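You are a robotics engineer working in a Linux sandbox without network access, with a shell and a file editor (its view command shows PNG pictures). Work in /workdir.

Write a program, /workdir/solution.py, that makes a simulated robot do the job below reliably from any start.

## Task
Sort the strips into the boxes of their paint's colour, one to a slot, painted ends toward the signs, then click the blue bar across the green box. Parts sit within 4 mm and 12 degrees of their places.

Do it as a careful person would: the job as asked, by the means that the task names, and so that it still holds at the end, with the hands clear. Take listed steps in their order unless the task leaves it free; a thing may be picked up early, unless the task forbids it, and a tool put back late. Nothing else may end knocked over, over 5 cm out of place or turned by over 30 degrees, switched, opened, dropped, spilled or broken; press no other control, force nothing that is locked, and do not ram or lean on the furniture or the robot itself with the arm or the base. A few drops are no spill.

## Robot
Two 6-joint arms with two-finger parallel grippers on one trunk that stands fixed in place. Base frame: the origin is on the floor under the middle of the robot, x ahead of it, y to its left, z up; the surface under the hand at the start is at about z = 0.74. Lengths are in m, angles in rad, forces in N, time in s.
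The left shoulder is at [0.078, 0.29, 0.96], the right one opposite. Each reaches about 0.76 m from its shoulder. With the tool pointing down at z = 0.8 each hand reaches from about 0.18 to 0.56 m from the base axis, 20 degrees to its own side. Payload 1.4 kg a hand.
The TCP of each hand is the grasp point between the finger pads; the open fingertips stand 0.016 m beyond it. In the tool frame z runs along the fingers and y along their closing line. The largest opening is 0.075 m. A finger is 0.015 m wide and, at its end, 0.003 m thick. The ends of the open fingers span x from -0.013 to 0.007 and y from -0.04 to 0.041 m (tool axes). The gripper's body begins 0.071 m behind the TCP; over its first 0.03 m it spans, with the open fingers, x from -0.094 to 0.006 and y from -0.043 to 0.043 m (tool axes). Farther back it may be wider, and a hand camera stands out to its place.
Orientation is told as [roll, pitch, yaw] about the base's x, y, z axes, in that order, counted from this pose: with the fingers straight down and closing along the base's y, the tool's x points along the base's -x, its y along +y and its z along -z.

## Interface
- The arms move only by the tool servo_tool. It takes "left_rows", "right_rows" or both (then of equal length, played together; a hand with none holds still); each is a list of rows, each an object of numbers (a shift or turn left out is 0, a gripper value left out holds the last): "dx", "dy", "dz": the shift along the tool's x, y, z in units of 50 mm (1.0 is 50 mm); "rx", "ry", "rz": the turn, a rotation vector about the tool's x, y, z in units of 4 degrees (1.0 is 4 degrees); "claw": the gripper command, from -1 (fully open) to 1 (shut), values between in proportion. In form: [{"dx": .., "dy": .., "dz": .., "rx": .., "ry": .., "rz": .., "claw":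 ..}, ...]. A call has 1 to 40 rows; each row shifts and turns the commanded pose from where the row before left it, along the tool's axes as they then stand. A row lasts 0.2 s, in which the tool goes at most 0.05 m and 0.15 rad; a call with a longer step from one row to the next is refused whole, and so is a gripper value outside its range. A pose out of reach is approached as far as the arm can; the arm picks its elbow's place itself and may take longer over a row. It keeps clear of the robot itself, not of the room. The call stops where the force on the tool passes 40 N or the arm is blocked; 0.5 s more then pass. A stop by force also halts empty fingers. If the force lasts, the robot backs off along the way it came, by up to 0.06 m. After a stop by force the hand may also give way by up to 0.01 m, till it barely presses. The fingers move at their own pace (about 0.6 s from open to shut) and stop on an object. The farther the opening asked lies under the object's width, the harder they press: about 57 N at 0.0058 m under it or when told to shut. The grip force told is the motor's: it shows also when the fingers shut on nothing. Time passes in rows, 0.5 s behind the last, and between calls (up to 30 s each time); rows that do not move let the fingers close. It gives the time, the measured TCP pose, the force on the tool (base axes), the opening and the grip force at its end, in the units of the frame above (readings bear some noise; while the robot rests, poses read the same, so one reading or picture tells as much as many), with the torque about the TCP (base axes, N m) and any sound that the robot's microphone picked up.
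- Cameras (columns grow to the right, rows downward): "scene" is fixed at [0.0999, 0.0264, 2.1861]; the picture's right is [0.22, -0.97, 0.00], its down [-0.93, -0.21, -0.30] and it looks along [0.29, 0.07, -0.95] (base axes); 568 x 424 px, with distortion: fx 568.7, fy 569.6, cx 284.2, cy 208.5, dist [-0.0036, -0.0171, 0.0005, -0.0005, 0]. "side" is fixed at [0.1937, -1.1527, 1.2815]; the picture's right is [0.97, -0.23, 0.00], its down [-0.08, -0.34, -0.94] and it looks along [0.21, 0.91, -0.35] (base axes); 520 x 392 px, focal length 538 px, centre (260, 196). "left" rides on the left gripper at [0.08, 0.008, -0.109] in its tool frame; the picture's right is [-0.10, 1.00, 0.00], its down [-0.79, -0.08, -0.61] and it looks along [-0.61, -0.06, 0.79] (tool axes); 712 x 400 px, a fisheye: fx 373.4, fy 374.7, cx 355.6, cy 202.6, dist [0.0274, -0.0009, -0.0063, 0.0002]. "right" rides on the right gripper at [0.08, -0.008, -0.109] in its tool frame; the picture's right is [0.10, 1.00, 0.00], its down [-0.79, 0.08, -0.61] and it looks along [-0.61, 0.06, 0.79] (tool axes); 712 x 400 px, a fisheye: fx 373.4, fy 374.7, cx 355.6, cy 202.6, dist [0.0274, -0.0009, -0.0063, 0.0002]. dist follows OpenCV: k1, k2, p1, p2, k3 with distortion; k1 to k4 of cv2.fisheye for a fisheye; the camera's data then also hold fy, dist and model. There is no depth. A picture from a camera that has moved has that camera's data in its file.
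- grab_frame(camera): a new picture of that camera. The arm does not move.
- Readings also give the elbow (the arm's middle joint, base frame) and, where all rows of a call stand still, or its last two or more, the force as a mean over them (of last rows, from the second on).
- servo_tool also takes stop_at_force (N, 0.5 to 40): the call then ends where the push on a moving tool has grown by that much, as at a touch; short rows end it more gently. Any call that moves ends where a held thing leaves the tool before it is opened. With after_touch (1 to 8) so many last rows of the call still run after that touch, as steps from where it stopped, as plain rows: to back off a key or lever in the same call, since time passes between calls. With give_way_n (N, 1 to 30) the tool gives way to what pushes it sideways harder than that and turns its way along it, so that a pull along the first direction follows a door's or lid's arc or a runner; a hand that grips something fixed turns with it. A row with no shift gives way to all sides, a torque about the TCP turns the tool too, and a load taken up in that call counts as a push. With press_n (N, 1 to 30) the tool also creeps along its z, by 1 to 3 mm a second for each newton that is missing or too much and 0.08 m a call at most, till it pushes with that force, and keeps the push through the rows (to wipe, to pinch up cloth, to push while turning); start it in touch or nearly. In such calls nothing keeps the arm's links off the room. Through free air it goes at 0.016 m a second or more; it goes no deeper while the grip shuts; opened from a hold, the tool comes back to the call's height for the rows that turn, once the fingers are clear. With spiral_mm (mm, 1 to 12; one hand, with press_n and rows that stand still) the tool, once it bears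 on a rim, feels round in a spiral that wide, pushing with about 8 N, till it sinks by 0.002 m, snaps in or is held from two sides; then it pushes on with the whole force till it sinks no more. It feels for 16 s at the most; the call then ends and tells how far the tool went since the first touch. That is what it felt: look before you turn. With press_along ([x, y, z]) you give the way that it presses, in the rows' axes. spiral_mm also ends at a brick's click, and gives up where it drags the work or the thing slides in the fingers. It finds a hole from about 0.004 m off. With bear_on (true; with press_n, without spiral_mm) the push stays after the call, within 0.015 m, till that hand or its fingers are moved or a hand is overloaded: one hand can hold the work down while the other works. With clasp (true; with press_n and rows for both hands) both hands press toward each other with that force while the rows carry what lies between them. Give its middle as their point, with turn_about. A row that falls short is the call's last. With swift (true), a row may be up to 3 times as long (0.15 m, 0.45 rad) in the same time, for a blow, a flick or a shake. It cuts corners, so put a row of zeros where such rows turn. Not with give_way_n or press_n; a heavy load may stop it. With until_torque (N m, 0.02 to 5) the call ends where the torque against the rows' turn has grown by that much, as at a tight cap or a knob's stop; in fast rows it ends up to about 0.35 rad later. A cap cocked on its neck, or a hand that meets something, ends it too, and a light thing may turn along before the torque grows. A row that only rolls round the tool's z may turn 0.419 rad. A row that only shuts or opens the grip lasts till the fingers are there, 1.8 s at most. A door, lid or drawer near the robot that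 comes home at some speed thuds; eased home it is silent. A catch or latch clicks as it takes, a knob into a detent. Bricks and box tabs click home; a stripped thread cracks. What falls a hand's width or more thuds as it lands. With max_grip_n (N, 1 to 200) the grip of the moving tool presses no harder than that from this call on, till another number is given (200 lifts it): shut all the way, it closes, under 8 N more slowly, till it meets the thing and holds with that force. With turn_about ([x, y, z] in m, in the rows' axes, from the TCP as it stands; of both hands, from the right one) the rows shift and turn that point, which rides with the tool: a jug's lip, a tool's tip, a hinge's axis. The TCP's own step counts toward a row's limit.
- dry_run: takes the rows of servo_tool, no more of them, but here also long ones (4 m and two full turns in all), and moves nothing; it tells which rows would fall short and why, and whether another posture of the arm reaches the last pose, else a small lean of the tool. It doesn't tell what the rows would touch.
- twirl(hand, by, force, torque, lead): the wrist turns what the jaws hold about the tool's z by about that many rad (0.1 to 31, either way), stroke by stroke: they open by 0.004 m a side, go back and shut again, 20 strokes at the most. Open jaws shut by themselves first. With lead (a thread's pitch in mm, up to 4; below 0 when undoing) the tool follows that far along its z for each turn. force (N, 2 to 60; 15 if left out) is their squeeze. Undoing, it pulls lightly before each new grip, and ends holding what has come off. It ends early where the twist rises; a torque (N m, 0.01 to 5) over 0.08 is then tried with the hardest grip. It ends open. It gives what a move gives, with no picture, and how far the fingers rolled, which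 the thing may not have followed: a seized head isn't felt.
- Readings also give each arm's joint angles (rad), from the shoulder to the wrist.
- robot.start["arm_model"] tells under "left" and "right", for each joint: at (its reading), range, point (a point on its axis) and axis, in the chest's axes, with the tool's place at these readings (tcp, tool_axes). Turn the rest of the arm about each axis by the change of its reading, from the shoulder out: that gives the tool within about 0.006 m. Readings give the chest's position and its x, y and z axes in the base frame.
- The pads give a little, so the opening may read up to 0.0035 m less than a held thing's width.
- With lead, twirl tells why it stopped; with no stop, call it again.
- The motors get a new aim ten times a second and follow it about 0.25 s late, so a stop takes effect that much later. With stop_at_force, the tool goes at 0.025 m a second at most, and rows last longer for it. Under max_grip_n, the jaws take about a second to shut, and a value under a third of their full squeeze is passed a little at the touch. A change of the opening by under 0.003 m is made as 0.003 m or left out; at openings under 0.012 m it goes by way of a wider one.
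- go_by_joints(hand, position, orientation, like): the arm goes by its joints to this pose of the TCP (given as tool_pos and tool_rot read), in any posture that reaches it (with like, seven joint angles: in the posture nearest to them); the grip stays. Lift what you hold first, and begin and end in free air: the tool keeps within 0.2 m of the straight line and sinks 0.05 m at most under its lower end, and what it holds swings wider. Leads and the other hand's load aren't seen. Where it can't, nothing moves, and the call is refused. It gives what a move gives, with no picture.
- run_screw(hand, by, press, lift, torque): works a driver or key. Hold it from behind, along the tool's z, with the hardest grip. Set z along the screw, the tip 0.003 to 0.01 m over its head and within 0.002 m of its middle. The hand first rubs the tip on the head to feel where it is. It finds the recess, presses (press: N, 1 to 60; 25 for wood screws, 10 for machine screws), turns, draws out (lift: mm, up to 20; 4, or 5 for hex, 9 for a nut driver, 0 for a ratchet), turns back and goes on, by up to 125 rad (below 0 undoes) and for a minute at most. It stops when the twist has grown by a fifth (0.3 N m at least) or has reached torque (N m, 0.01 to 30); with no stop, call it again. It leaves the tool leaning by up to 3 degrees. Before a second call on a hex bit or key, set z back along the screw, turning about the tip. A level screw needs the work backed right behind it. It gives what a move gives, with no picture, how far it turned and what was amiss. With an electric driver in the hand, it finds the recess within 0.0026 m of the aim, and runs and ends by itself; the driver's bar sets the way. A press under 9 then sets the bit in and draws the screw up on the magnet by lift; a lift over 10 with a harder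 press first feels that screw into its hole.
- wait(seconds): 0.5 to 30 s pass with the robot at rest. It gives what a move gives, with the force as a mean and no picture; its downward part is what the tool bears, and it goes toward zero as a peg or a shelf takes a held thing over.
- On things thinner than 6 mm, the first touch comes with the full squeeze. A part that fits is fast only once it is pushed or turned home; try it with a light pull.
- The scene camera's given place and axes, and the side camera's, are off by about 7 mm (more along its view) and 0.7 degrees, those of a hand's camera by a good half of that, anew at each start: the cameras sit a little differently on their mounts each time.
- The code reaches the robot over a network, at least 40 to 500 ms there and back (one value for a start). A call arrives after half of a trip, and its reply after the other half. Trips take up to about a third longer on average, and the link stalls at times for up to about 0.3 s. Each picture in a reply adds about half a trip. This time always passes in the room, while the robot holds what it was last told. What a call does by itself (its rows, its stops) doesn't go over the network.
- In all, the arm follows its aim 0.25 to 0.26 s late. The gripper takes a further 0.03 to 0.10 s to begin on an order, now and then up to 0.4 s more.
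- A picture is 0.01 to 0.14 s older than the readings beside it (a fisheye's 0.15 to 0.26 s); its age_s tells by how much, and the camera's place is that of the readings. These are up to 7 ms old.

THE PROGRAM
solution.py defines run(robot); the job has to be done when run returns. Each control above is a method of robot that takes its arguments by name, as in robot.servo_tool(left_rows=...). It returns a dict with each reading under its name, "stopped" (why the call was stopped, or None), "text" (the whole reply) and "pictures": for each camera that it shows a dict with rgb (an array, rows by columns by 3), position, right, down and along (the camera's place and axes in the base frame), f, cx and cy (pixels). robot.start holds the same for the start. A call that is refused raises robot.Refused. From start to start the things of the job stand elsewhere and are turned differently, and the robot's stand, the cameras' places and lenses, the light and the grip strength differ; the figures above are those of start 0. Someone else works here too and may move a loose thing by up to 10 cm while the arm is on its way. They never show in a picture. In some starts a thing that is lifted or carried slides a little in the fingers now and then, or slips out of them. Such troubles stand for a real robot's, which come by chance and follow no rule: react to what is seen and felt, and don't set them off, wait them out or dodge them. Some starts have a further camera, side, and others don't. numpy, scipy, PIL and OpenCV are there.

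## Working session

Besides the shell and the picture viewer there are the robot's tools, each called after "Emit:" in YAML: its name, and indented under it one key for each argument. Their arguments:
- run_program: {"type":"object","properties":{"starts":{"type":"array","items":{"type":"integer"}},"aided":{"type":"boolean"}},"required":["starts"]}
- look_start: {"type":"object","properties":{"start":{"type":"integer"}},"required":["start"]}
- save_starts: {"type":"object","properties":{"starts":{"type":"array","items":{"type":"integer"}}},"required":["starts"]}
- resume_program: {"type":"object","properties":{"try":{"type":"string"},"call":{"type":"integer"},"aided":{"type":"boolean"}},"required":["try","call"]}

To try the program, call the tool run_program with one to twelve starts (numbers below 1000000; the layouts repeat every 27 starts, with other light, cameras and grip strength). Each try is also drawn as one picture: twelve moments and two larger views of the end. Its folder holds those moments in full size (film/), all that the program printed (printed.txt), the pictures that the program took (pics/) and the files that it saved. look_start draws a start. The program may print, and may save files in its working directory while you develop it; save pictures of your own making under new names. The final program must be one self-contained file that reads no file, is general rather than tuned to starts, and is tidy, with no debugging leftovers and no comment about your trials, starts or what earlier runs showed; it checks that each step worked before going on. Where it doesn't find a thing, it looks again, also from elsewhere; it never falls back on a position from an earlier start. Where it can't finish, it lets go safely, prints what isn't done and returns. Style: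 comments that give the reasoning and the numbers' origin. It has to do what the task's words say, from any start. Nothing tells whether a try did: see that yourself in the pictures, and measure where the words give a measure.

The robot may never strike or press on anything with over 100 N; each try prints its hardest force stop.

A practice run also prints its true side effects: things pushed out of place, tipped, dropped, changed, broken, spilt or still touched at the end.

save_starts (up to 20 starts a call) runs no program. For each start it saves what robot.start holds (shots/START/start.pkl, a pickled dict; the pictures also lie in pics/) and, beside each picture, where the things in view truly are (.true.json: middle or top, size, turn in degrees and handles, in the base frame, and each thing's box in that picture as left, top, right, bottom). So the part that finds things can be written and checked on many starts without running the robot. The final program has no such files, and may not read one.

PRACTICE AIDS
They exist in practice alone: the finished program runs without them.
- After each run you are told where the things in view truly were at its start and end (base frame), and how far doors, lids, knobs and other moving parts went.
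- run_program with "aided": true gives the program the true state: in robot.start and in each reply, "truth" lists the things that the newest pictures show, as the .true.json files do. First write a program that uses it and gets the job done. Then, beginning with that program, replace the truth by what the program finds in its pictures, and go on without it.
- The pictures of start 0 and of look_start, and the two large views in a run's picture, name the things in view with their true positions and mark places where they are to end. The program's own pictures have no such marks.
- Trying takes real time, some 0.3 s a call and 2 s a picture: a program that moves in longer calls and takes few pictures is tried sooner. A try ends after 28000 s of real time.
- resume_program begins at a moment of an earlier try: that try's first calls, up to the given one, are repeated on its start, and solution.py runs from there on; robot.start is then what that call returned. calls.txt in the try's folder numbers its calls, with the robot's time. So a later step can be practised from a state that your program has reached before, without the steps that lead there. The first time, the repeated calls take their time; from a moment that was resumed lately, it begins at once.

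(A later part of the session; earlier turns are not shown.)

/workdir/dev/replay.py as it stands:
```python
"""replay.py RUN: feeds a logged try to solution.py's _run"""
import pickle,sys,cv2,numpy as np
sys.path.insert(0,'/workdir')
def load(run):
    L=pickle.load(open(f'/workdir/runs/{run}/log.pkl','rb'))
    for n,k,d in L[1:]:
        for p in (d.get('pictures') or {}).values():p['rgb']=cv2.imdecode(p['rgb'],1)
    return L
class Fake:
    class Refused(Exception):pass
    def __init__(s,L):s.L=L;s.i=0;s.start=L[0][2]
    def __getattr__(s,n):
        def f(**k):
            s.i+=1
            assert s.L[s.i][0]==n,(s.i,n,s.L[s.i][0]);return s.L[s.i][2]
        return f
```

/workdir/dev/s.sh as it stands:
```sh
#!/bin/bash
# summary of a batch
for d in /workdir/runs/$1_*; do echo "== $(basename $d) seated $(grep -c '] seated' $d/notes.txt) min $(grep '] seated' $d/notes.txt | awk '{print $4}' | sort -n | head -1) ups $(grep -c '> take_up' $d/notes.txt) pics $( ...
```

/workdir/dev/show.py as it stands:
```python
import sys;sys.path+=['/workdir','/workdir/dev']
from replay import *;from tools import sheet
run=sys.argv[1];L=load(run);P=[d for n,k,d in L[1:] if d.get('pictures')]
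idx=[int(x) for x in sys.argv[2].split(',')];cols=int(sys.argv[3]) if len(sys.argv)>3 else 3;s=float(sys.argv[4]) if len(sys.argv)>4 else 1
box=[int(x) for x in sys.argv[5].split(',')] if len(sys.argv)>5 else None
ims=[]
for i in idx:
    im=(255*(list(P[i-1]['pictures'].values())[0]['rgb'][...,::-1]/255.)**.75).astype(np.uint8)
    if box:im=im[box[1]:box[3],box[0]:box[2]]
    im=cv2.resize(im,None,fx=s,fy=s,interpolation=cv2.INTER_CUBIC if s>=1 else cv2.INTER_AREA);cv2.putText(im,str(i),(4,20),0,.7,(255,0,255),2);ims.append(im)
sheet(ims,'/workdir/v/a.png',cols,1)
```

Emit:
run_program:
  starts: [541,542,544,546,548,551,553,556,557,558,559,560]

```text
start 541: the program ran to its end; ended at 998 s after 760 calls; force stops 0; side effects: none; picture: runs/045_start541/film.png
truly, at the start (base frame, m): yellow-tipped strip middle [0.458, 0.58, 0.766], turned -66.0 degrees; green-tipped strip middle [0.467, 0.56, 0.766], turned -66.0 degrees; green-tipped strip middle [0.476, 0.539, 0.766], turned 114.0 degrees; yellow-tipped strip middle [0.485, 0.519, 0.766], turned -66.0 degrees; green-tipped strip middle [0.494, 0.499, 0.766], turned -66.0 degrees; yellow-tipped strip middle [0.503, 0.479, 0.766], turned 114.0 degrees; yellow-tipped strip middle [0.512, 0.459, 0.766], turned -66.0 degrees; green-tipped strip middle [0.521, 0.439, 0.766], turned -66.0 degrees; green-tipped strip middle [0.547, -0.145, 0.766], turned -81.0 degrees; red-tipped strip middle [0.55, -0.167, 0.766], turned 99.0 degrees; green-tipped strip middle [0.554, -0.188, 0.766], turned -81.0 degrees; green-tipped strip middle [0.557, -0.21, 0.766], turned -81.0 degrees; red-tipped strip middle [0.561, -0.232, 0.766], turned -81.0 degrees; red-tipped strip middle [0.565, -0.253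, 0.766], turned -81.0 degrees; green-tipped strip middle [0.568, -0.275, 0.766], turned 99.0 degrees; red-tipped strip middle [0.572, -0.297, 0.766], turned -81.0 degrees
truly, at the end (base frame, m): yellow-tipped strip middle [0.559, 0.336, 0.766], turned -90.0 degrees; green-tipped strip middle [0.56, 0.217, 0.766], turned -90.0 degrees; green-tipped strip middle [0.561, 0.151, 0.766], turned -90.0 degrees; yellow-tipped strip middle [0.559, 0.314, 0.766], turned -90.0 degrees; green-tipped strip middle [0.561, 0.195, 0.766], turned -90.0 degrees; yellow-tipped strip middle [0.561, 0.27, 0.766], turned -90.0 degrees; yellow-tipped strip middle [0.56, 0.292, 0.766], turned -90.0 degrees; green-tipped strip middle [0.561, 0.173, 0.766], turned -90.0 degrees; green-tipped strip middle [0.561, 0.063, 0.766], turned -90.0 degrees; red-tipped strip middle [0.559, 0.01, 0.766], turned -90.0 degrees; green-tipped strip middle [0.559, 0.085, 0.766], turned -90.0 degrees; green-tipped strip middle [0.561, 0.107, 0.766], turned -90.0 degrees; red-tipped strip middle [0.56, -0.056, 0.766], turned -90.0 degrees; red-tipped strip middle [0.56, -0.034, 0.766], turned -90.0 degrees; green-tipped strip middle [0.561, 0.129, 0.766], turned -90.0 degrees; red-tipped strip middle [0.561, -0.012, 0.766], turned -90.0 degrees
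Done: 16 strips are in their slots and the bar has clicked in.

start 542: the program ran to its end; ended at 997 s after 626 calls; force stops 0; side effects: none; picture: runs/045_start542/film.png
truly, at the start (base frame, m): yellow-tipped strip middle [0.395, 0.449, 0.766], turned -70.0 degrees; green-tipped strip middle [0.402, 0.428, 0.766], turned -70.0 degrees; green-tipped strip middle [0.409, 0.407, 0.766], turned 110.0 degrees; yellow-tipped strip middle [0.417, 0.387, 0.766], turned -70.0 degrees; green-tipped strip middle [0.424, 0.366, 0.766], turned -70.0 degrees; yellow-tipped strip middle [0.431, 0.345, 0.766], turned 110.0 degrees; yellow-tipped strip middle [0.439, 0.324, 0.766], turned -70.0 degrees; green-tipped strip middle [0.446, 0.304, 0.766], turned -70.0 degrees; green-tipped strip middle [0.488, -0.242, 0.766], turned -82.0 degrees; red-tipped strip middle [0.491, -0.264, 0.766], turned 98.0 degrees; green-tipped strip middle [0.494, -0.285, 0.766], turned -82.0 degrees; green-tipped strip middle [0.497, -0.307, 0.766], turned -82.0 degrees; red-tipped strip middle [0.5, -0.329, 0.766], turned -82.0 degrees; red-tipped strip middle [0.503, -0.351, 0.766], turned -82.0 degrees; green-tipped strip middle [0.506, -0.372, 0.766], turned 98.0 degrees; red-tipped strip middle [0.509, -0.394, 0.766], turned -82.0 degrees
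truly, at the end (base frame, m): yellow-tipped strip middle [0.509, 0.236, 0.766], turned -90.0 degrees; green-tipped strip middle [0.511, 0.117, 0.766], turned -90.0 degrees; green-tipped strip middle [0.511, 0.051, 0.766], turned -90.0 degrees; yellow-tipped strip middle [0.511, 0.214, 0.766], turned -90.0 degrees; green-tipped strip middle [0.511, 0.094, 0.766], turned -90.0 degrees; yellow-tipped strip middle [0.511, 0.17, 0.766], turned -90.0 degrees; yellow-tipped strip middle [0.511, 0.192, 0.766], turned -90.0 degrees; green-tipped strip middle [0.51, 0.073, 0.766], turned -90.0 degrees; green-tipped strip middle [0.509, -0.037, 0.766], turned -90.0 degrees; red-tipped strip middle [0.511, -0.09, 0.766], turned -90.0 degrees; green-tipped strip middle [0.51, -0.015, 0.766], turned -90.0 degrees; green-tipped strip middle [0.51, 0.007, 0.766], turned -90.0 degrees; red-tipped strip middle [0.511, -0.156, 0.766], turned -90.0 degrees; red-tipped strip middle [0.511, -0.134, 0.766], turned -90.0 degrees; green-tipped strip middle [0.51, 0.029, 0.766], turned -90.0 degrees; red-tipped strip middle [0.511, -0.112, 0.766], turned -90.0 degrees
Done: 16 strips are in their slots and the bar has clicked in.

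start 544: the program ran to its end; ended at 1102 s after 676 calls; force stops 0; side effects: none; picture: runs/045_start544/film.png
truly, at the start (base frame, m): yellow-tipped strip middle [0.502, 0.466, 0.766], turned -85.0 degrees; green-tipped strip middle [0.504, 0.444, 0.766], turned -85.0 degrees; green-tipped strip middle [0.505, 0.423, 0.766], turned 95.0 degrees; yellow-tipped strip middle [0.507, 0.401, 0.766], turned -85.0 degrees; green-tipped strip middle [0.509, 0.379, 0.766], turned -85.0 degrees; yellow-tipped strip middle [0.511, 0.357, 0.766], turned 95.0 degrees; yellow-tipped strip middle [0.513, 0.335, 0.766], turned -85.0 degrees; green-tipped strip middle [0.515, 0.313, 0.766], turned -85.0 degrees; green-tipped strip middle [0.431, -0.243, 0.766], turned -88.0 degrees; red-tipped strip middle [0.431, -0.265, 0.766], turned 92.0 degrees; green-tipped strip middle [0.432, -0.287, 0.766], turned -88.0 degrees; green-tipped strip middle [0.433, -0.309, 0.766], turned -88.0 degrees; red-tipped strip middle [0.434, -0.331, 0.766], turned -88.0 degrees; red-tipped strip middle [0.435, -0.353, 0.766], turned -88.0 degrees; green-tipped strip middle [0.436, -0.375, 0.766], turned 92.0 degrees; red-tipped strip middle [0.437, -0.397, 0.766], turned -88.0 degrees
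truly, at the end (base frame, m): yellow-tipped strip middle [0.51, 0.236, 0.766], turned -90.0 degrees; green-tipped strip middle [0.511, 0.116, 0.766], turned -90.0 degrees; green-tipped strip middle [0.511, 0.051, 0.766], turned -90.0 degrees; yellow-tipped strip middle [0.51, 0.214, 0.766], turned -90.0 degrees; green-tipped strip middle [0.511, 0.095, 0.766], turned -90.0 degrees; yellow-tipped strip middle [0.511, 0.169, 0.766], turned -90.0 degrees; yellow-tipped strip middle [0.511, 0.192, 0.766], turned -90.0 degrees; green-tipped strip middle [0.509, 0.073, 0.766], turned -90.0 degrees; green-tipped strip middle [0.511, -0.037, 0.766], turned -90.0 degrees; red-tipped strip middle [0.509, -0.09, 0.766], turned -90.0 degrees; green-tipped strip middle [0.509, -0.015, 0.766], turned -90.0 degrees; green-tipped strip middle [0.509, 0.007, 0.766], turned -90.0 degrees; red-tipped strip middle [0.509, -0.156, 0.766], turned -90.0 degrees; red-tipped strip middle [0.511, -0.134, 0.766], turned -90.0 degrees; green-tipped strip middle [0.509, 0.029, 0.766], turned -90.0 degrees; red-tipped strip middle [0.511, -0.112, 0.766], turned -90.0 degrees
Done: 16 strips are in their slots and the bar has clicked in.

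start 546: the program ran to its end; ended at 946 s after 653 calls; force stops 0; side effects: none; picture: runs/045_start546/film.png
truly, at the start (base frame, m): yellow-tipped strip middle [0.485, 0.429, 0.766], turned -97.0 degrees; green-tipped strip middle [0.482, 0.407, 0.766], turned -97.0 degrees; green-tipped strip middle [0.48, 0.385, 0.766], turned 83.0 degrees; yellow-tipped strip middle [0.477, 0.363, 0.766], turned -97.0 degrees; green-tipped strip middle [0.474, 0.342, 0.766], turned -97.0 degrees; yellow-tipped strip middle [0.472, 0.32, 0.766], turned 83.0 degrees; yellow-tipped strip middle [0.469, 0.298, 0.766], turned -97.0 degrees; green-tipped strip middle [0.466, 0.276, 0.766], turned -97.0 degrees; green-tipped strip middle [0.523, -0.297, 0.766], turned -104.0 degrees; red-tipped strip middle [0.517, -0.318, 0.766], turned 76.0 degrees; green-tipped strip middle [0.512, -0.34, 0.766], turned -104.0 degrees; green-tipped strip middle [0.507, -0.361, 0.766], turned -104.0 degrees; red-tipped strip middle [0.502, -0.383, 0.766], turned -104.0 degrees; red-tipped strip middle [0.497, -0.404, 0.766], turned -104.0 degrees; green-tipped strip middle [0.492, -0.425, 0.766], turned 76.0 degrees; red-tipped strip middle [0.487, -0.447, 0.766], turned -104.0 degrees
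truly, at the end (base frame, m): yellow-tipped strip middle [0.509, 0.186, 0.766], turned -90.0 degrees; green-tipped strip middle [0.509, 0.067, 0.766], turned -90.0 degrees; green-tipped strip middle [0.509, 0.0, 0.766], turned -90.0 degrees; yellow-tipped strip middle [0.509, 0.164, 0.766], turned -90.0 degrees; green-tipped strip middle [0.51, 0.044, 0.766], turned -90.0 degrees; yellow-tipped strip middle [0.51, 0.12, 0.766], turned -90.0 degrees; yellow-tipped strip middle [0.511, 0.142, 0.766], turned -90.0 degrees; green-tipped strip middle [0.51, 0.023, 0.766], turned -90.0 degrees; green-tipped strip middle [0.511, -0.087, 0.766], turned -90.0 degrees; red-tipped strip middle [0.51, -0.14, 0.766], turned -90.0 degrees; green-tipped strip middle [0.51, -0.065, 0.766], turned -90.0 degrees; green-tipped strip middle [0.509, -0.043, 0.766], turned -90.0 degrees; red-tipped strip middle [0.511, -0.206, 0.766], turned -90.0 degrees; red-tipped strip middle [0.511, -0.184, 0.766], turned -90.0 degrees; green-tipped strip middle [0.511, -0.021, 0.766], turned -90.0 degrees; red-tipped strip middle [0.511, -0.162, 0.766], turned -90.0 degrees
Done: 16 strips are in their slots and the bar has clicked in.

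start 548: the program ran to its end; ended at 937 s after 709 calls; force stops 0; side effects: none; picture: runs/045_start548/film.png
truly, at the start (base frame, m): yellow-tipped strip middle [0.451, 0.595, 0.766], turned -74.0 degrees; green-tipped strip middle [0.457, 0.574, 0.766], turned -74.0 degrees; green-tipped strip middle [0.463, 0.553, 0.766], turned 106.0 degrees; yellow-tipped strip middle [0.469, 0.532, 0.766], turned -74.0 degrees; green-tipped strip middle [0.475, 0.511, 0.766], turned -74.0 degrees; yellow-tipped strip middle [0.481, 0.49, 0.766], turned 106.0 degrees; yellow-tipped strip middle [0.487, 0.468, 0.766], turned -74.0 degrees; green-tipped strip middle [0.493, 0.447, 0.766], turned -74.0 degrees; green-tipped strip middle [0.558, -0.152, 0.766], turned -90.0 degrees; red-tipped strip middle [0.558, -0.174, 0.766], turned 90.0 degrees; green-tipped strip middle [0.559, -0.196, 0.766], turned -90.0 degrees; green-tipped strip middle [0.559, -0.218, 0.766], turned -90.0 degrees; red-tipped strip middle [0.559, -0.24, 0.766], turned -90.0 degrees; red-tipped strip middle [0.559, -0.262, 0.766], turned -90.0 degrees; green-tipped strip middle [0.559, -0.284, 0.766], turned 90.0 degrees; red-tipped strip middle [0.559, -0.306, 0.766], turned -90.0 degrees
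truly, at the end (base frame, m): yellow-tipped strip middle [0.511, 0.336, 0.766], turned -90.0 degrees; green-tipped strip middle [0.511, 0.217, 0.766], turned -90.0 degrees; green-tipped strip middle [0.509, 0.151, 0.766], turned -90.0 degrees; yellow-tipped strip middle [0.51, 0.314, 0.766], turned -90.0 degrees; green-tipped strip middle [0.512, 0.195, 0.766], turned -90.0 degrees; yellow-tipped strip middle [0.51, 0.27, 0.766], turned -90.0 degrees; yellow-tipped strip middle [0.509, 0.292, 0.766], turned -90.0 degrees; green-tipped strip middle [0.511, 0.173, 0.766], turned -90.0 degrees; green-tipped strip middle [0.511, 0.063, 0.766], turned -90.0 degrees; red-tipped strip middle [0.51, 0.01, 0.766], turned -90.0 degrees; green-tipped strip middle [0.511, 0.085, 0.766], turned -90.0 degrees; green-tipped strip middle [0.509, 0.107, 0.766], turned -90.0 degrees; red-tipped strip middle [0.51, -0.056, 0.766], turned -90.0 degrees; red-tipped strip middle [0.51, -0.034, 0.766], turned -90.0 degrees; green-tipped strip middle [0.509, 0.129, 0.766], turned -90.0 degrees; red-tipped strip middle [0.511, -0.012, 0.766], turned -90.0 degrees
Done: 16 strips are in their slots and the bar has clicked in.

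start 551: the program ran to its end; ended at 797 s after 608 calls; force stops 0; side effects: none; picture: runs/045_start551/film.png
truly, at the start (base frame, m): yellow-tipped strip middle [0.378, 0.384, 0.766], turned -75.0 degrees; green-tipped strip middle [0.384, 0.362, 0.766], turned -75.0 degrees; green-tipped strip middle [0.389, 0.341, 0.766], turned 105.0 degrees; yellow-tipped strip middle [0.395, 0.32, 0.766], turned -75.0 degrees; green-tipped strip middle [0.401, 0.299, 0.766], turned -75.0 degrees; yellow-tipped strip middle [0.407, 0.277, 0.766], turned 105.0 degrees; yellow-tipped strip middle [0.412, 0.256, 0.766], turned -75.0 degrees; green-tipped strip middle [0.418, 0.235, 0.766], turned -75.0 degrees; green-tipped strip middle [0.448, -0.254, 0.766], turned -98.0 degrees; red-tipped strip middle [0.445, -0.276, 0.766], turned 82.0 degrees; green-tipped strip middle [0.442, -0.298, 0.766], turned -98.0 degrees; green-tipped strip middle [0.439, -0.32, 0.766], turned -98.0 degrees; red-tipped strip middle [0.436, -0.341, 0.766], turned -98.0 degrees; red-tipped strip middle [0.433, -0.363, 0.766], turned -98.0 degrees; green-tipped strip middle [0.43, -0.385, 0.766], turned 82.0 degrees; red-tipped strip middle [0.427, -0.407, 0.766], turned -98.0 degrees
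truly, at the end (base frame, m): yellow-tipped strip middle [0.511, 0.185, 0.766], turned -90.0 degrees; green-tipped strip middle [0.509, 0.067, 0.766], turned -90.0 degrees; green-tipped strip middle [0.509, 0.001, 0.766], turned -90.0 degrees; yellow-tipped strip middle [0.511, 0.164, 0.766], turned -90.0 degrees; green-tipped strip middle [0.51, 0.045, 0.766], turned -90.0 degrees; yellow-tipped strip middle [0.51, 0.119, 0.766], turned -90.0 degrees; yellow-tipped strip middle [0.509, 0.142, 0.766], turned -90.0 degrees; green-tipped strip middle [0.51, 0.023, 0.766], turned -90.0 degrees; green-tipped strip middle [0.51, -0.087, 0.766], turned -90.0 degrees; red-tipped strip middle [0.511, -0.14, 0.766], turned -90.0 degrees; green-tipped strip middle [0.511, -0.065, 0.766], turned -90.0 degrees; green-tipped strip middle [0.51, -0.043, 0.766], turned -90.0 degrees; red-tipped strip middle [0.511, -0.206, 0.766], turned -90.0 degrees; red-tipped strip middle [0.511, -0.184, 0.766], turned -90.0 degrees; green-tipped strip middle [0.51, -0.021, 0.766], turned -90.0 degrees; red-tipped strip middle [0.511, -0.162, 0.766], turned -90.0 degrees
Done: 16 strips are in their slots and the bar has clicked in.

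start 553: the program ran to its end; ended at 930 s after 616 calls; force stops 0; side effects: none; picture: runs/045_start553/film.png
truly, at the start (base frame, m): yellow-tipped strip middle [0.476, 0.473, 0.766], turned -92.0 degrees; green-tipped strip middle [0.475, 0.451, 0.766], turned -92.0 degrees; green-tipped strip middle [0.475, 0.429, 0.766], turned 88.0 degrees; yellow-tipped strip middle [0.474, 0.407, 0.766], turned -92.0 degrees; green-tipped strip middle [0.473, 0.385, 0.766], turned -92.0 degrees; yellow-tipped strip middle [0.472, 0.363, 0.766], turned 88.0 degrees; yellow-tipped strip middle [0.472, 0.341, 0.766], turned -92.0 degrees; green-tipped strip middle [0.471, 0.319, 0.766], turned -92.0 degrees; green-tipped strip middle [0.541, -0.275, 0.766], turned -70.0 degrees; red-tipped strip middle [0.548, -0.296, 0.766], turned 110.0 degrees; green-tipped strip middle [0.556, -0.316, 0.766], turned -70.0 degrees; green-tipped strip middle [0.563, -0.337, 0.766], turned -70.0 degrees; red-tipped strip middle [0.571, -0.358, 0.766], turned -70.0 degrees; red-tipped strip middle [0.578, -0.378, 0.766], turned -70.0 degrees; green-tipped strip middle [0.586, -0.399, 0.766], turned 110.0 degrees; red-tipped strip middle [0.593, -0.42, 0.766], turned -70.0 degrees
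truly, at the end (base frame, m): yellow-tipped strip middle [0.509, 0.236, 0.766], turned -90.0 degrees; green-tipped strip middle [0.51, 0.117, 0.766], turned -90.0 degrees; green-tipped strip middle [0.51, 0.051, 0.766], turned -90.0 degrees; yellow-tipped strip middle [0.511, 0.214, 0.766], turned -90.0 degrees; green-tipped strip middle [0.51, 0.095, 0.766], turned -90.0 degrees; yellow-tipped strip middle [0.51, 0.17, 0.766], turned -90.0 degrees; yellow-tipped strip middle [0.509, 0.192, 0.766], turned -90.0 degrees; green-tipped strip middle [0.511, 0.073, 0.766], turned -90.0 degrees; green-tipped strip middle [0.509, -0.037, 0.766], turned -90.0 degrees; red-tipped strip middle [0.51, -0.09, 0.766], turned -90.0 degrees; green-tipped strip middle [0.51, -0.015, 0.766], turned -90.0 degrees; green-tipped strip middle [0.509, 0.007, 0.766], turned -90.0 degrees; red-tipped strip middle [0.509, -0.156, 0.766], turned -90.0 degrees; red-tipped strip middle [0.509, -0.134, 0.766], turned -90.0 degrees; green-tipped strip middle [0.51, 0.029, 0.766], turned -90.0 degrees; red-tipped strip middle [0.51, -0.112, 0.766], turned -90.0 degrees
Done: 16 strips are in their slots and the bar has clicked in.

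start 556: the program ran to its end; ended at 892 s after 662 calls; force stops 0; side effects: none; picture: runs/045_start556/film.png
truly, at the start (base frame, m): yellow-tipped strip middle [0.424, 0.42, 0.766], turned -91.0 degrees; green-tipped strip middle [0.424, 0.398, 0.766], turned -91.0 degrees; green-tipped strip middle [0.424, 0.376, 0.766], turned 89.0 degrees; yellow-tipped strip middle [0.423, 0.354, 0.766], turned -91.0 degrees; green-tipped strip middle [0.423, 0.332, 0.766], turned -91.0 degrees; yellow-tipped strip middle [0.422, 0.31, 0.766], turned 89.0 degrees; yellow-tipped strip middle [0.422, 0.288, 0.766], turned -91.0 degrees; green-tipped strip middle [0.422, 0.266, 0.766], turned -91.0 degrees; green-tipped strip middle [0.54, -0.307, 0.766], turned -99.0 degrees; red-tipped strip middle [0.537, -0.329, 0.766], turned 81.0 degrees; green-tipped strip middle [0.533, -0.351, 0.766], turned -99.0 degrees; green-tipped strip middle [0.53, -0.373, 0.766], turned -99.0 degrees; red-tipped strip middle [0.526, -0.394, 0.766], turned -99.0 degrees; red-tipped strip middle [0.523, -0.416, 0.766], turned -99.0 degrees; green-tipped strip middle [0.519, -0.438, 0.766], turned 81.0 degrees; red-tipped strip middle [0.516, -0.459, 0.766], turned -99.0 degrees
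truly, at the end (base frame, m): yellow-tipped strip middle [0.51, 0.186, 0.766], turned -90.0 degrees; green-tipped strip middle [0.509, 0.067, 0.766], turned -90.0 degrees; green-tipped strip middle [0.511, 0.001, 0.766], turned -90.0 degrees; yellow-tipped strip middle [0.511, 0.164, 0.766], turned -90.0 degrees; green-tipped strip middle [0.509, 0.045, 0.766], turned -90.0 degrees; yellow-tipped strip middle [0.511, 0.12, 0.766], turned -90.0 degrees; yellow-tipped strip middle [0.51, 0.142, 0.766], turned -90.0 degrees; green-tipped strip middle [0.509, 0.023, 0.766], turned -90.0 degrees; green-tipped strip middle [0.511, -0.087, 0.766], turned -90.0 degrees; red-tipped strip middle [0.51, -0.14, 0.766], turned -90.0 degrees; green-tipped strip middle [0.511, -0.065, 0.766], turned -90.0 degrees; green-tipped strip middle [0.509, -0.043, 0.766], turned -90.0 degrees; red-tipped strip middle [0.51, -0.206, 0.766], turned -90.0 degrees; red-tipped strip middle [0.51, -0.184, 0.766], turned -90.0 degrees; green-tipped strip middle [0.51, -0.021, 0.766], turned -90.0 degrees; red-tipped strip middle [0.51, -0.162, 0.766], turned -90.0 degrees
Done: 16 strips are in their slots and the bar has clicked in.

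start 557: the program ran to its end; ended at 1809 s after 1321 calls; force stops 0; side effects: none; picture: runs/045_start557/film.png
truly, at the start (base frame, m): yellow-tipped strip middle [0.459, 0.393, 0.766], turned -111.0 degrees; green-tipped strip middle [0.451, 0.372, 0.766], turned -111.0 degrees; green-tipped strip middle [0.443, 0.351, 0.766], turned 69.0 degrees; yellow-tipped strip middle [0.435, 0.331, 0.766], turned -111.0 degrees; green-tipped strip middle [0.428, 0.31, 0.766], turned -111.0 degrees; yellow-tipped strip middle [0.42, 0.29, 0.766], turned 69.0 degrees; yellow-tipped strip middle [0.412, 0.269, 0.766], turned -111.0 degrees; green-tipped strip middle [0.404, 0.249, 0.766], turned -111.0 degrees; green-tipped strip middle [0.532, -0.331, 0.766], turned -105.0 degrees; red-tipped strip middle [0.526, -0.353, 0.766], turned 75.0 degrees; green-tipped strip middle [0.52, -0.374, 0.766], turned -105.0 degrees; green-tipped strip middle [0.515, -0.395, 0.766], turned -105.0 degrees; red-tipped strip middle [0.509, -0.417, 0.766], turned -105.0 degrees; red-tipped strip middle [0.504, -0.438, 0.766], turned -105.0 degrees; green-tipped strip middle [0.498, -0.459, 0.766], turned 75.0 degrees; red-tipped strip middle [0.492, -0.48, 0.766], turned -105.0 degrees
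truly, at the end (base frame, m): yellow-tipped strip middle [0.51, 0.135, 0.766], turned -90.0 degrees; green-tipped strip middle [0.509, 0.017, 0.766], turned -90.0 degrees; green-tipped strip middle [0.509, -0.049, 0.766], turned -90.0 degrees; yellow-tipped strip middle [0.51, 0.114, 0.766], turned -90.0 degrees; green-tipped strip middle [0.509, -0.005, 0.766], turned -90.0 degrees; yellow-tipped strip middle [0.511, 0.07, 0.766], turned -90.0 degrees; yellow-tipped strip middle [0.509, 0.092, 0.766], turned -90.0 degrees; green-tipped strip middle [0.51, -0.027, 0.766], turned -90.0 degrees; green-tipped strip middle [0.511, -0.137, 0.766], turned -90.0 degrees; red-tipped strip middle [0.51, -0.19, 0.766], turned -90.0 degrees; green-tipped strip middle [0.51, -0.115, 0.766], turned -90.0 degrees; green-tipped strip middle [0.511, -0.093, 0.766], turned -90.0 degrees; red-tipped strip middle [0.51, -0.256, 0.766], turned -90.0 degrees; red-tipped strip middle [0.511, -0.234, 0.766], turned -90.0 degrees; green-tipped strip middle [0.511, -0.071, 0.766], turned -90.0 degrees; red-tipped strip middle [0.511, -0.212, 0.766], turned -90.0 degrees
Not done: 0 of 16 strips are not in their slots and the bar has not clicked in, because the bar does not get into its place (there is no free place on the table).

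start 558: the program ran to its end; ended at 990 s after 707 calls; force stops 0; side effects: none; picture: runs/045_start558/film.png
truly, at the start (base frame, m): yellow-tipped strip middle [0.542, 0.415, 0.766], turned -96.0 degrees; green-tipped strip middle [0.54, 0.393, 0.766], turned -96.0 degrees; green-tipped strip middle [0.537, 0.371, 0.766], turned 84.0 degrees; yellow-tipped strip middle [0.535, 0.349, 0.766], turned -96.0 degrees; green-tipped strip middle [0.532, 0.327, 0.766], turned -96.0 degrees; yellow-tipped strip middle [0.53, 0.305, 0.766], turned 84.0 degrees; yellow-tipped strip middle [0.528, 0.283, 0.766], turned -96.0 degrees; green-tipped strip middle [0.525, 0.261, 0.766], turned -96.0 degrees; green-tipped strip middle [0.421, -0.299, 0.766], turned -71.0 degrees; red-tipped strip middle [0.428, -0.32, 0.766], turned 109.0 degrees; green-tipped strip middle [0.435, -0.34, 0.766], turned -71.0 degrees; green-tipped strip middle [0.443, -0.361, 0.766], turned -71.0 degrees; red-tipped strip middle [0.45, -0.382, 0.766], turned -71.0 degrees; red-tipped strip middle [0.457, -0.402, 0.766], turned -71.0 degrees; green-tipped strip middle [0.465, -0.423, 0.766], turned 109.0 degrees; red-tipped strip middle [0.472, -0.444, 0.766], turned -71.0 degrees
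truly, at the end (base frame, m): yellow-tipped strip middle [0.561, 0.186, 0.766], turned -90.0 degrees; green-tipped strip middle [0.561, 0.067, 0.766], turned -90.0 degrees; green-tipped strip middle [0.559, 0.001, 0.766], turned -90.0 degrees; yellow-tipped strip middle [0.559, 0.164, 0.766], turned -90.0 degrees; green-tipped strip middle [0.56, 0.045, 0.766], turned -90.0 degrees; yellow-tipped strip middle [0.561, 0.12, 0.766], turned -90.0 degrees; yellow-tipped strip middle [0.561, 0.142, 0.766], turned -90.0 degrees; green-tipped strip middle [0.561, 0.023, 0.766], turned -90.0 degrees; green-tipped strip middle [0.559, -0.088, 0.766], turned -90.0 degrees; red-tipped strip middle [0.559, -0.14, 0.766], turned -90.0 degrees; green-tipped strip middle [0.558, -0.065, 0.766], turned -90.0 degrees; green-tipped strip middle [0.561, -0.043, 0.766], turned -90.0 degrees; red-tipped strip middle [0.561, -0.206, 0.766], turned -90.0 degrees; red-tipped strip middle [0.56, -0.184, 0.766], turned -90.0 degrees; green-tipped strip middle [0.559, -0.021, 0.766], turned -90.0 degrees; red-tipped strip middle [0.56, -0.162, 0.766], turned -90.0 degrees
Done: 16 strips are in their slots and the bar has clicked in.

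start 559: the program ran to its end; ended at 893 s after 617 calls; force stops 0; side effects: none; picture: runs/045_start559/film.png
truly, at the start (base frame, m): yellow-tipped strip middle [0.549, 0.382, 0.766], turned -126.0 degrees; green-tipped strip middle [0.536, 0.364, 0.766], turned -126.0 degrees; green-tipped strip middle [0.523, 0.347, 0.766], turned 54.0 degrees; yellow-tipped strip middle [0.509, 0.329, 0.766], turned -126.0 degrees; green-tipped strip middle [0.496, 0.311, 0.766], turned -126.0 degrees; yellow-tipped strip middle [0.483, 0.293, 0.766], turned 54.0 degrees; yellow-tipped strip middle [0.47, 0.276, 0.766], turned -126.0 degrees; green-tipped strip middle [0.457, 0.258, 0.766], turned -126.0 degrees; green-tipped strip middle [0.52, -0.345, 0.766], turned -86.0 degrees; red-tipped strip middle [0.521, -0.367, 0.766], turned 94.0 degrees; green-tipped strip middle [0.523, -0.389, 0.766], turned -86.0 degrees; green-tipped strip middle [0.524, -0.411, 0.766], turned -86.0 degrees; red-tipped strip middle [0.526, -0.433, 0.766], turned -86.0 degrees; red-tipped strip middle [0.527, -0.455, 0.766], turned -86.0 degrees; green-tipped strip middle [0.529, -0.477, 0.766], turned 94.0 degrees; red-tipped strip middle [0.53, -0.499, 0.766], turned -86.0 degrees
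truly, at the end (base frame, m): yellow-tipped strip middle [0.511, 0.136, 0.766], turned -90.0 degrees; green-tipped strip middle [0.511, 0.017, 0.766], turned -90.0 degrees; green-tipped strip middle [0.51, -0.049, 0.766], turned -90.0 degrees; yellow-tipped strip middle [0.509, 0.114, 0.766], turned -90.0 degrees; green-tipped strip middle [0.51, -0.005, 0.766], turned -90.0 degrees; yellow-tipped strip middle [0.51, 0.069, 0.766], turned -90.0 degrees; yellow-tipped strip middle [0.511, 0.092, 0.766], turned -90.0 degrees; green-tipped strip middle [0.51, -0.027, 0.766], turned -90.0 degrees; green-tipped strip middle [0.51, -0.137, 0.766], turned -90.0 degrees; red-tipped strip middle [0.511, -0.19, 0.766], turned -90.0 degrees; green-tipped strip middle [0.509, -0.115, 0.766], turned -90.0 degrees; green-tipped strip middle [0.511, -0.093, 0.766], turned -90.0 degrees; red-tipped strip middle [0.509, -0.256, 0.766], turned -90.0 degrees; red-tipped strip middle [0.509, -0.234, 0.766], turned -90.0 degrees; green-tipped strip middle [0.511, -0.071, 0.766], turned -90.0 degrees; red-tipped strip middle [0.511, -0.212, 0.766], turned -90.0 degrees
Done: 16 strips are in their slots and the bar has clicked in.

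start 560: the program ran to its end; ended at 1088 s after 681 calls; force stops 0; side effects: none; picture: runs/045_start560/film.png
truly, at the start (base frame, m): yellow-tipped strip middle [0.479, 0.391, 0.766], turned -93.0 degrees; green-tipped strip middle [0.478, 0.369, 0.766], turned -93.0 degrees; green-tipped strip middle [0.477, 0.347, 0.766], turned 87.0 degrees; yellow-tipped strip middle [0.476, 0.325, 0.766], turned -93.0 degrees; green-tipped strip middle [0.475, 0.303, 0.766], turned -93.0 degrees; yellow-tipped strip middle [0.474, 0.281, 0.766], turned 87.0 degrees; yellow-tipped strip middle [0.473, 0.259, 0.766], turned -93.0 degrees; green-tipped strip middle [0.472, 0.237, 0.766], turned -93.0 degrees; green-tipped strip middle [0.507, -0.297, 0.766], turned -109.0 degrees; red-tipped strip middle [0.5, -0.318, 0.766], turned 71.0 degrees; green-tipped strip middle [0.493, -0.339, 0.766], turned -109.0 degrees; green-tipped strip middle [0.486, -0.359, 0.766], turned -109.0 degrees; red-tipped strip middle [0.479, -0.38, 0.766], turned -109.0 degrees; red-tipped strip middle [0.471, -0.401, 0.766], turned -109.0 degrees; green-tipped strip middle [0.464, -0.422, 0.766], turned 71.0 degrees; red-tipped strip middle [0.457, -0.442, 0.766], turned -109.0 degrees
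truly, at the end (base frame, m): yellow-tipped strip middle [0.56, 0.186, 0.766], turned -90.0 degrees; green-tipped strip middle [0.561, 0.067, 0.766], turned -90.0 degrees; green-tipped strip middle [0.561, 0.001, 0.766], turned -90.0 degrees; yellow-tipped strip middle [0.559, 0.164, 0.766], turned -90.0 degrees; green-tipped strip middle [0.559, 0.045, 0.766], turned -90.0 degrees; yellow-tipped strip middle [0.561, 0.12, 0.766], turned -90.0 degrees; yellow-tipped strip middle [0.561, 0.142, 0.766], turned -90.0 degrees; green-tipped strip middle [0.561, 0.023, 0.766], turned -90.0 degrees; green-tipped strip middle [0.561, -0.087, 0.766], turned -90.0 degrees; red-tipped strip middle [0.56, -0.14, 0.766], turned -90.0 degrees; green-tipped strip middle [0.559, -0.065, 0.766], turned -90.0 degrees; green-tipped strip middle [0.56, -0.043, 0.766], turned -90.0 degrees; red-tipped strip middle [0.56, -0.206, 0.766], turned -90.0 degrees; red-tipped strip middle [0.559, -0.184, 0.766], turned -90.0 degrees; green-tipped strip middle [0.56, -0.021, 0.766], turned -90.0 degrees; red-tipped strip middle [0.559, -0.162, 0.766], turned -90.0 degrees
Done: 16 strips are in their slots and the bar has clicked in.
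```

```bash
cd /workdir; dev/s.sh 045 6; awk '/find_board/{p=1} p' runs/045_start557/notes.txt | grep -vE 'fit:|bar:' | cut -c1-150 | head -120
```

```text
== 045_start541 seated 16 min 0.97 ups 8 pics [187 991] 1 snap
[142 705] TROUBLE see_held it has moved in the fingers
== 045_start542 seated 16 min 0.92 ups 4 pics [164 989] 1 snap
[156 912] TROUBLE see_lying it is not where it was
== 045_start544 seated 16 min 0.97 ups 5 pics [178 1093] 1 snap
[20 97] TROUBLE see_held it has moved in the fingers
== 045_start546 seated 16 min 0.96 ups 5 pics [178 938] 1 snap
[56 273] TROUBLE see_held it has moved in the fingers
== 045_start548 seated 16 min 0.98 ups 7 pics [180 930] 1 snap
[66 293] TROUBLE see_held it has moved in the fingers
[137 658] TROUBLE see_held it has moved in the fingers
== 045_start551 seated 16 min 0.93 ups 5 pics [162 789] 1 snap
[98 450] TROUBLE see_held it has moved in the fingers
== 045_start553 seated 16 min 0.97 ups 4 pics [164 922] 1 snap
== 045_start556 seated 16 min 0.96 ups 5 pics [176 884] 1 snap
[19 84] TROUBLE see_held it has moved in the fingers
[161 750] TROUBLE see_lying it is not where it was
== 045_start557 seated 16 min 0.99 ups 5 pics [291 1800] 0 snap
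[33 134] TROUBLE see_held it has moved in the fingers
[164 757] STOP stopped in row 1 (left hand): the held thing left the tool; the commanded pose is now the measured one []
[164 757] TROUBLE play the left hand has lost what it held
[171 798] TROUBLE take the fingers have missed it
[177 839] TROUBLE take the fingers have missed it
[182 876] TROUBLE take the fingers have missed it
== 045_start558 seated 16 min 0.99 ups 6 pics [180 982] 1 snap
[97 448] TROUBLE see_held it has moved in the fingers
[140 679] TROUBLE see_held it has moved in the fingers
[163 818] TROUBLE see_lying it is not where it was
== 045_start559 seated 16 min 0.95 ups 4 pics [158 885] 1 snap
== 045_start560 seated 16 min 0.95 ups 5 pics [172 1080] 1 snap
[22 109] TROUBLE see_held it has moved in the fingers
[159 719] < find_board [array([0., 0., 0.]), array([ 650.8876, -150.9782,  740.1414])] 641.23
[160 719] spot blue [654. 263.] 90.0 0.77
[160 719] > fetch left [651.85 265.36 756.  ] [-30.38   3.53  10.86]
[160 719] > take left [651.85 265.36 756.  ] [-30.38   3.53  10.86]
[163 751] < press True [647.87 240.27 757.94] [ 1.3 -0.6  8.9]
[164 757] STOP stopped in row 1 (left hand): the held thing left the tool; the commanded pose is now the measured one []
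[164 757] TROUBLE play the left hand has lost what it held
[165 763] spot blue [720. 242.] 78.0 0.78
[165 763] > fetch left [719.47 247.23 756.  ] [-30.38   6.82  10.5 ]
[165 763] > take left [719.47 247.23 756.  ] [-30.38   6.82  10.5 ]
[170 794] < press True [712.4  220.14 760.48] [ 0.2 -0.1  9. ]
[171 798] TROUBLE take the fingers have missed it
[172 806] spot blue [738. 242.] 84.0 0.77
[172 806] > fetch left [736.78 240.9  756.  ] [-30.38  -9.01  11.12]
[172 806] > take left [736.78 240.9  756.  ] [-30.38  -9.01  11.12]
[176 835] < press True [738.29 276.08 763.85] [-0.1  0.2  5.6]
[177 839] TROUBLE take the fingers have missed it
[178 846] spot blue [750. 239.] 78.0 0.76
[178 846] > fetch left [751.46 235.16 756.  ] [-30.38  10.2   11.33]
[178 846] > take left [751.46 235.16 756.  ] [-30.38  10.2   11.33]
[181 872] < press True [744.15 213.29 763.14] [-0.6 -0.8  8.4]
[182 876] TROUBLE take the fingers have missed it
[183 884] spot blue [765. 239.] 86.0 0.76
[183 884] > drag [763.54 237.63 756.  ] left [747.81 197.13 775.87] [-0.01  0.02 -0.  ] 4
[186 913] spot blue [738. 308.] 84.0 0.76
[186 913] > fetch left [737.27 309.26 756.  ] [-30.38   7.88  10.85]
[186 913] > take left [737.27 309.26 756.  ] [-30.38   7.88  10.85]
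[189 941] < press True [731.03 284.69 762.17] [-5.2 -0.7  7.2]
[190 945] TROUBLE take the fingers have missed it
[191 953] spot blue [750. 311.] 90.0 0.72
[191 953] > fetch left [753.28 309.09 756.  ] [-30.38 -10.2   11.33]
[191 953] > take left [753.28 309.09 756.  ] [-30.38 -10.2   11.33]
[193 978] < press True [750.04 344.89 763.74] [-8.2 -0.4  5.4]
[194 982] TROUBLE take the fingers have missed it
[195 989] spot blue [771. 311.] 84.0 0.73
[195 989] > drag [768.67 308.07 756.  ] left [747.17 230.73 775.87] [-0.01 -0.02 -0.  ] 2
[198 1015] spot blue [756. 278.] 84.0 0.75
[198 1015] > fetch left [754.12 276.48 756.  ] [-30.38  10.2   11.33]
[198 1015] > take left [754.12 276.48 756.  ] [-30.38  10.2   11.33]
[200 1041] < press True [747.44 250.62 763.53] [-8.2  0.9  5.3]
[201 1045] TROUBLE take the fingers have missed it
[202 1053] spot blue [765. 275.] 90.0 0.72
[202 1053] > drag [765.41 275.84 756.  ] left [752.52 234.54 775.87] [-0.   -0.02 -0.  ] 2
[205 1078] spot blue [759. 239.] 90.0 0.73
[205 1078] > fetch left [757.98 242.27 756.  ] [-30.38 -10.2   11.33]
[205 1078] > take left [757.98 242.27 756.  ] [-30.38 -10.2   11.33]
[207 1102] < press True [756.73 277.76 763.79] [-1.3 -0.1  9.3]
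[208 1110] TROUBLE take the fingers have missed it
[209 1117] spot blue [771. 239.] 84.0 0.74
[209 1117] > drag [771.33 241.17 756.  ] left [757.74 240.3  774.86] [-0.01 -0.02 -0.  ] 2
[212 1142] spot blue [753. 215.] 84.0 0.76
[212 1142] > fetch left [751.42 212.58 756.01] [-27.95 -10.12  11.24]
[212 1142] > take left [751.42 212.58 756.01] [-27.95 -10.12  11.24]
[216 1175] < press True [753.96 244.55 762.87] [-2.2  0.4  8.2]
[217 1178] TROUBLE take the fingers have missed it
[218 1186] spot blue [774. 212.] 76.0 0.76
[218 1186] > drag [772.22 209.59 756.  ] left [741.18 137.32 775.87] [-0.    0.02  0.  ] 6
[221 1227] spot blue [756. 323.] 74.0 0.77
[221 1227] > fetch left [753.47 316.96 755.99] [-30.38   9.01  11.12]
[221 1227] > take left [753.47 316.96 755.99] [-30.38   9.01  11.12]
[223 1252] < press True [742.36 294.61 762.94] [-9.2  1.1  5.3]
[224 1256] TROUBLE take the fingers have missed it
[225 1264] spot blue [768. 314.] 80.0 0.76
[225 1264] > fetch left [768.65 317.08 756.  ] [-85.95  10.12  11.24]
[225 1264] > take left [768.65 317.08 756.  ] [-85.95  10.12  11.24]
[229 1295] < press True [755.51 239.11 762.99] [-5.6  0.8  5.7]
[230 1298] TROUBLE take the fingers have missed it
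[231 1307] spot blue [780. 314.] 86.0 0.75
[231 1307] > drag [778.03 315.62 756.  ] left [763.22 293.76 774.86] [-0.01 -0.02 -0.  ] 4
[234 1336] spot blue [741. 254.] 86.0 0.75
[234 1336] > fetch left [739.33 252.09 756.  ] [-30.38  -9.01  11.12]
[234 1336] > take left [739.33 252.09 756.  ] [-30.38  -9.01  11.12]
[236 1358] < press True [736.41 288.7  762.28] [-0.4  1.7  8. ]
[237 1362] TROUBLE take the fingers have missed it
[238 1369] spot blue [756. 248.] 78.0 0.76
[238 1369] > fetch left [756.5  249.79 756.  ] [-65.56   9.82  10.9 ]
[238 1369] > take left [756.5  249.79 756.  ] [-65.56   9.82  10.9 ]
[241 1398] < press True [746.32 192.39 762.78] [-8.   0.8  5.2]
[242 1401] TROUBLE take the fingers have missed it
[243 1409] spot blue [771. 251.] 86.0 0.72
[243 1409] > drag [768.64 248.44 756.  ] left [755.05 247.43 774.86] [-0.01 -0.02 -0.  ] 2
[246 1435] spot blue [753. 221.] 86.0 0.74
[246 1435] > fetch left [751.36 218.64 756.01] [-30.38 -10.2   11.33]
[246 1435] > take left [751.36 218.64 756.01] [-30.38 -10.2   11.33]
[248 1458] < press True [752.59 253.99 764.72] [1.7 0.4 5.7]
[249 1461] TROUBLE take the fingers have missed it
[250 1468] spot blue [765. 215.] 80.0 0.76
[250 1468] > drag [764.68 217.76 756.  ] left [738.34 144.35 775.87] [-0.01 -0.02 -0.  ] 2
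[253 1496] spot blue [744. 191.] 80.0 0.76
[253 1496] > fetch left [744.15 191.62 756.  ] [-27.95 -10.12  11.24]
[253 1496] > take left [744.15 191.62 756.  ] [-27.95 -10.12  11.24]
[255 1521] < press True [750.68 226.89 763.59] [-9.5  0.   6.2]
[256 1524] TROUBLE take the fingers have missed it
[257 1531] spot blue [759. 185.] 72.0 0.77
[257 1531] > fetch left [759.19 188.82 756.  ] [-85.95  10.12  11.24]
[257 1531] > take left [759.19 188.82 756.  ] [-85.95  10.12  11.24]
[262 1565] TROUBLE see_lying it is not where it was
[263 1574] spot blue [762. 185.] 74.0 0.76
[263 1574] > drag [762.22 187.38 756.  ] left [728.89 119.25 774.86] [-0.    0.02  0.  ] 6
[266 1610] spot blue [750. 299.] 70.0 0.77
[266 1610] > fetch left [749.42 298.83 756.  ] [-32.2    7.8   10.74]
[266 1610] > take left [749.42 298.83 756.  ] [-32.2    7.8   10.74]
[270 1631] TROUBLE reach_for the fingers do not line up
[271 1639] spot blue [750. 299.] 70.0 0.77
[271 1639] > fetch left [749.97 303.84 756.  ] [-35.17   6.4    9.85]
[271 1639] > take left [749.97 303.84 756.  ] [-35.17   6.4    9.85]
[274 1666] < press True [735.32 274.67 761.23] [-10.   -0.4   7.6]
[275 1670] TROUBLE take the fingers have missed it
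[276 1677] spot blue [765. 296.] 76.0 0.76
[276 1677] > fetch left [764.24 298.82 756.  ] [-50.17   8.52  10.52]
[276 1677] > take left [764.24 298.82 756.  ] [-50.17   8.52  10.52]
[282 1709] < press True [746.11 256.87 762.86] [ 0.9 -0.5  6.8]
[283 1712] TROUBLE take the fingers have missed it
[284 1720] spot blue [777. 296.] 80.0 0.75
[284 1720] > drag [774.58 297.15 756.  ] left [753.57 264.29 774.86] [-0.01 -0.02  0.  ] 6
[287 1758] spot blue [705. 206.] 78.0 0.79
[287 1758] > fetch left [704.04 205.83 756.  ] [-27.95   5.77   9.99]
[287 1758] > take left [704.04 205.83 756.  ] [-27.95   5.77   9.99]
[289 1779] < press True [694.89 184.75 762.9 ] [ 2.2 -0.9  5.7]
[291 1787] > turn_up left
```

View /workdir/runs/045_start557/film.png

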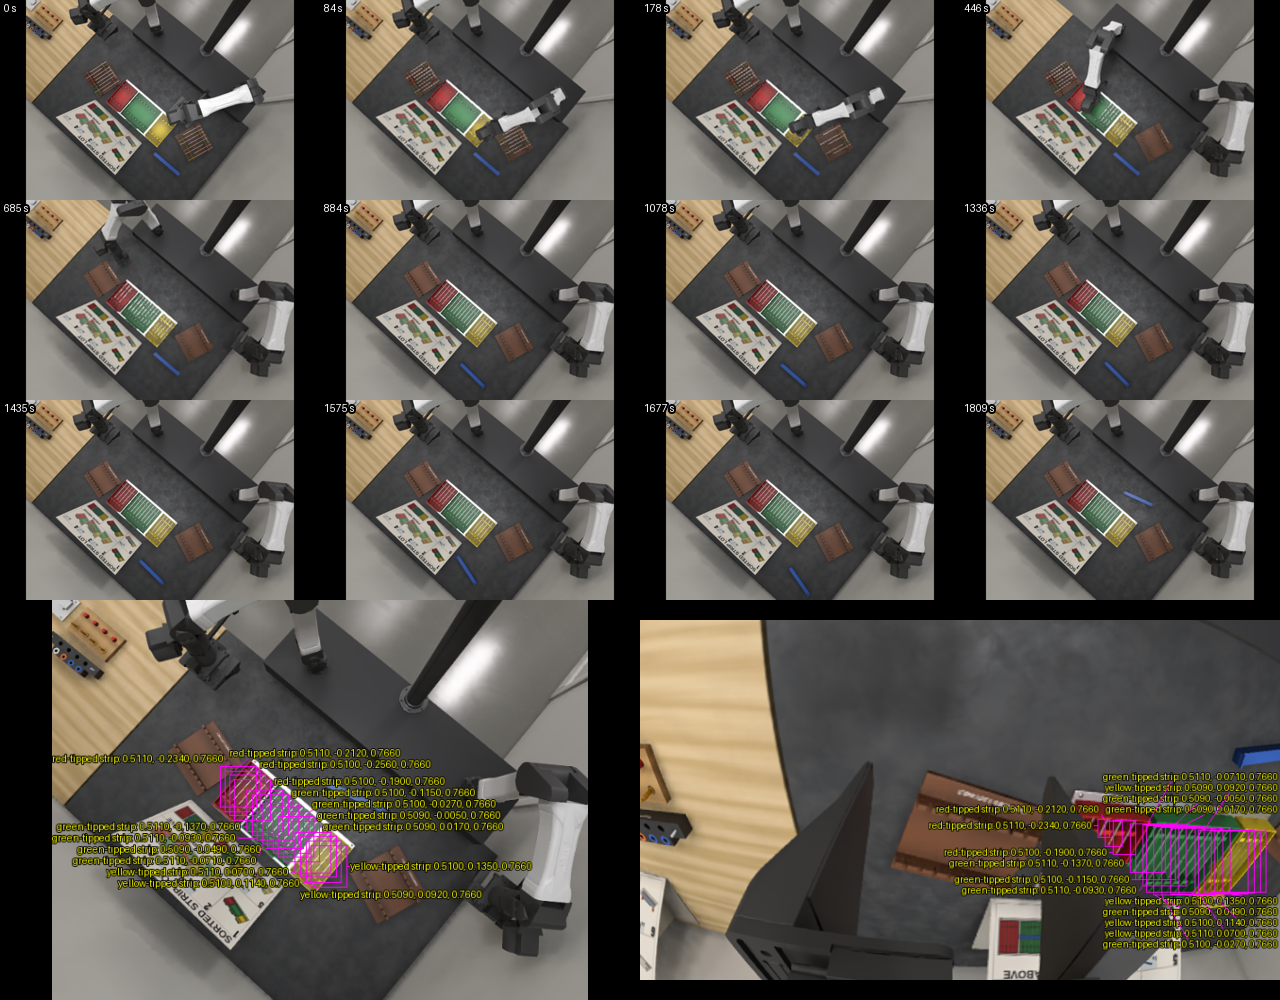

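```bash
cd /workdir && awk '{n=substr($1,2)+0} (n>=160&&n<=171)||n>=287' runs/045_start557/notes.txt | grep -vE 'fit:' | awk '{k=$1 $3 $4; if($3 ~ /^bar:/){ t=($4 ~ /^t/)?$4:"t0"; s=($4 ~ /^t/)?$5:$4; line[$1]=line[$1]" "t"="s; last=$1} else {if(last!=""){print last,line[last]; last=""}; print}}' | cut -c1-170 | head -60; python dev/show.py 045_start557 163,164,167,169,171,291 3 0.85
```

```text
[160 719] spot blue [654. 263.] 90.0 0.77
[160  t0=0.57 t90=0.61 t-90=0.67 t180=0.43
[160 719] > fetch left [651.85 265.36 756.  ] [-30.38   3.53  10.86]
[160 719] > take left [651.85 265.36 756.  ] [-30.38   3.53  10.86]
[163  t0=0.85 t0=0.84 t90=0.45 t90=0.47 t-90=0.32 t-90=0.35 t180=0.32 t180=0.49
[163 751] < press True [647.87 240.27 757.94] [ 1.3 -0.6  8.9]
[164  t0=0.68 t0=0.86 t90=0.36 t90=0.39 t-90=0.35 t-90=0.5 t180=0.5 t180=0.59
[164 757] STOP stopped in row 1 (left hand): the held thing left the tool; the commanded pose is now the measured one []
[164 757] TROUBLE play the left hand has lost what it held
[165 763] spot blue [720. 242.] 78.0 0.78
[165  t0=0.55 t90=0.51 t-90=0.65 t180=0.47
[165 763] > fetch left [719.47 247.23 756.  ] [-30.38   6.82  10.5 ]
[165 763] > take left [719.47 247.23 756.  ] [-30.38   6.82  10.5 ]
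[170  t0=0.89 t0=0.89 t90=0.52 t90=0.53 t-90=0.49 t-90=0.53 t180=0.96 t180=0.96
[170 794] < press True [712.4  220.14 760.48] [ 0.2 -0.1  9. ]
[171  t0=0.75 t0=0.75 t90=0.54 t90=0.51 t-90=0.58 t-90=0.54 t180=0.94 t180=0.94
[171 798] TROUBLE take the fingers have missed it
[287 1758] spot blue [705. 206.] 78.0 0.79
[287  t0=0.64 t90=0.54 t-90=0.59 t180=0.59
[287 1758] > fetch left [704.04 205.83 756.  ] [-27.95   5.77   9.99]
[287 1758] > take left [704.04 205.83 756.  ] [-27.95   5.77   9.99]
[289  t0=0.93 t0=0.92 t90=0.62 t90=0.46 t-90=0.56 t-90=0.49 t180=0.8 t180=0.8
[289 1779] < press True [694.89 184.75 762.9 ] [ 2.2 -0.9  5.7]
[291  t180=0.99
[291 1787] > turn_up left
[291 1787] TROUBLE free_place there is no free place on the table
[291 1787] TROUBLE install the bar does not get into its place (there is no free place on the table)
[291 1787] > put_down left [-26.65   4.54  12.98]
[291 1787] < free_place [288.66  52.92 756.  ] -75.0
[291 1800] < press True [283.65  81.31 768.2 ] [-0.4  0.9 11.8]
```

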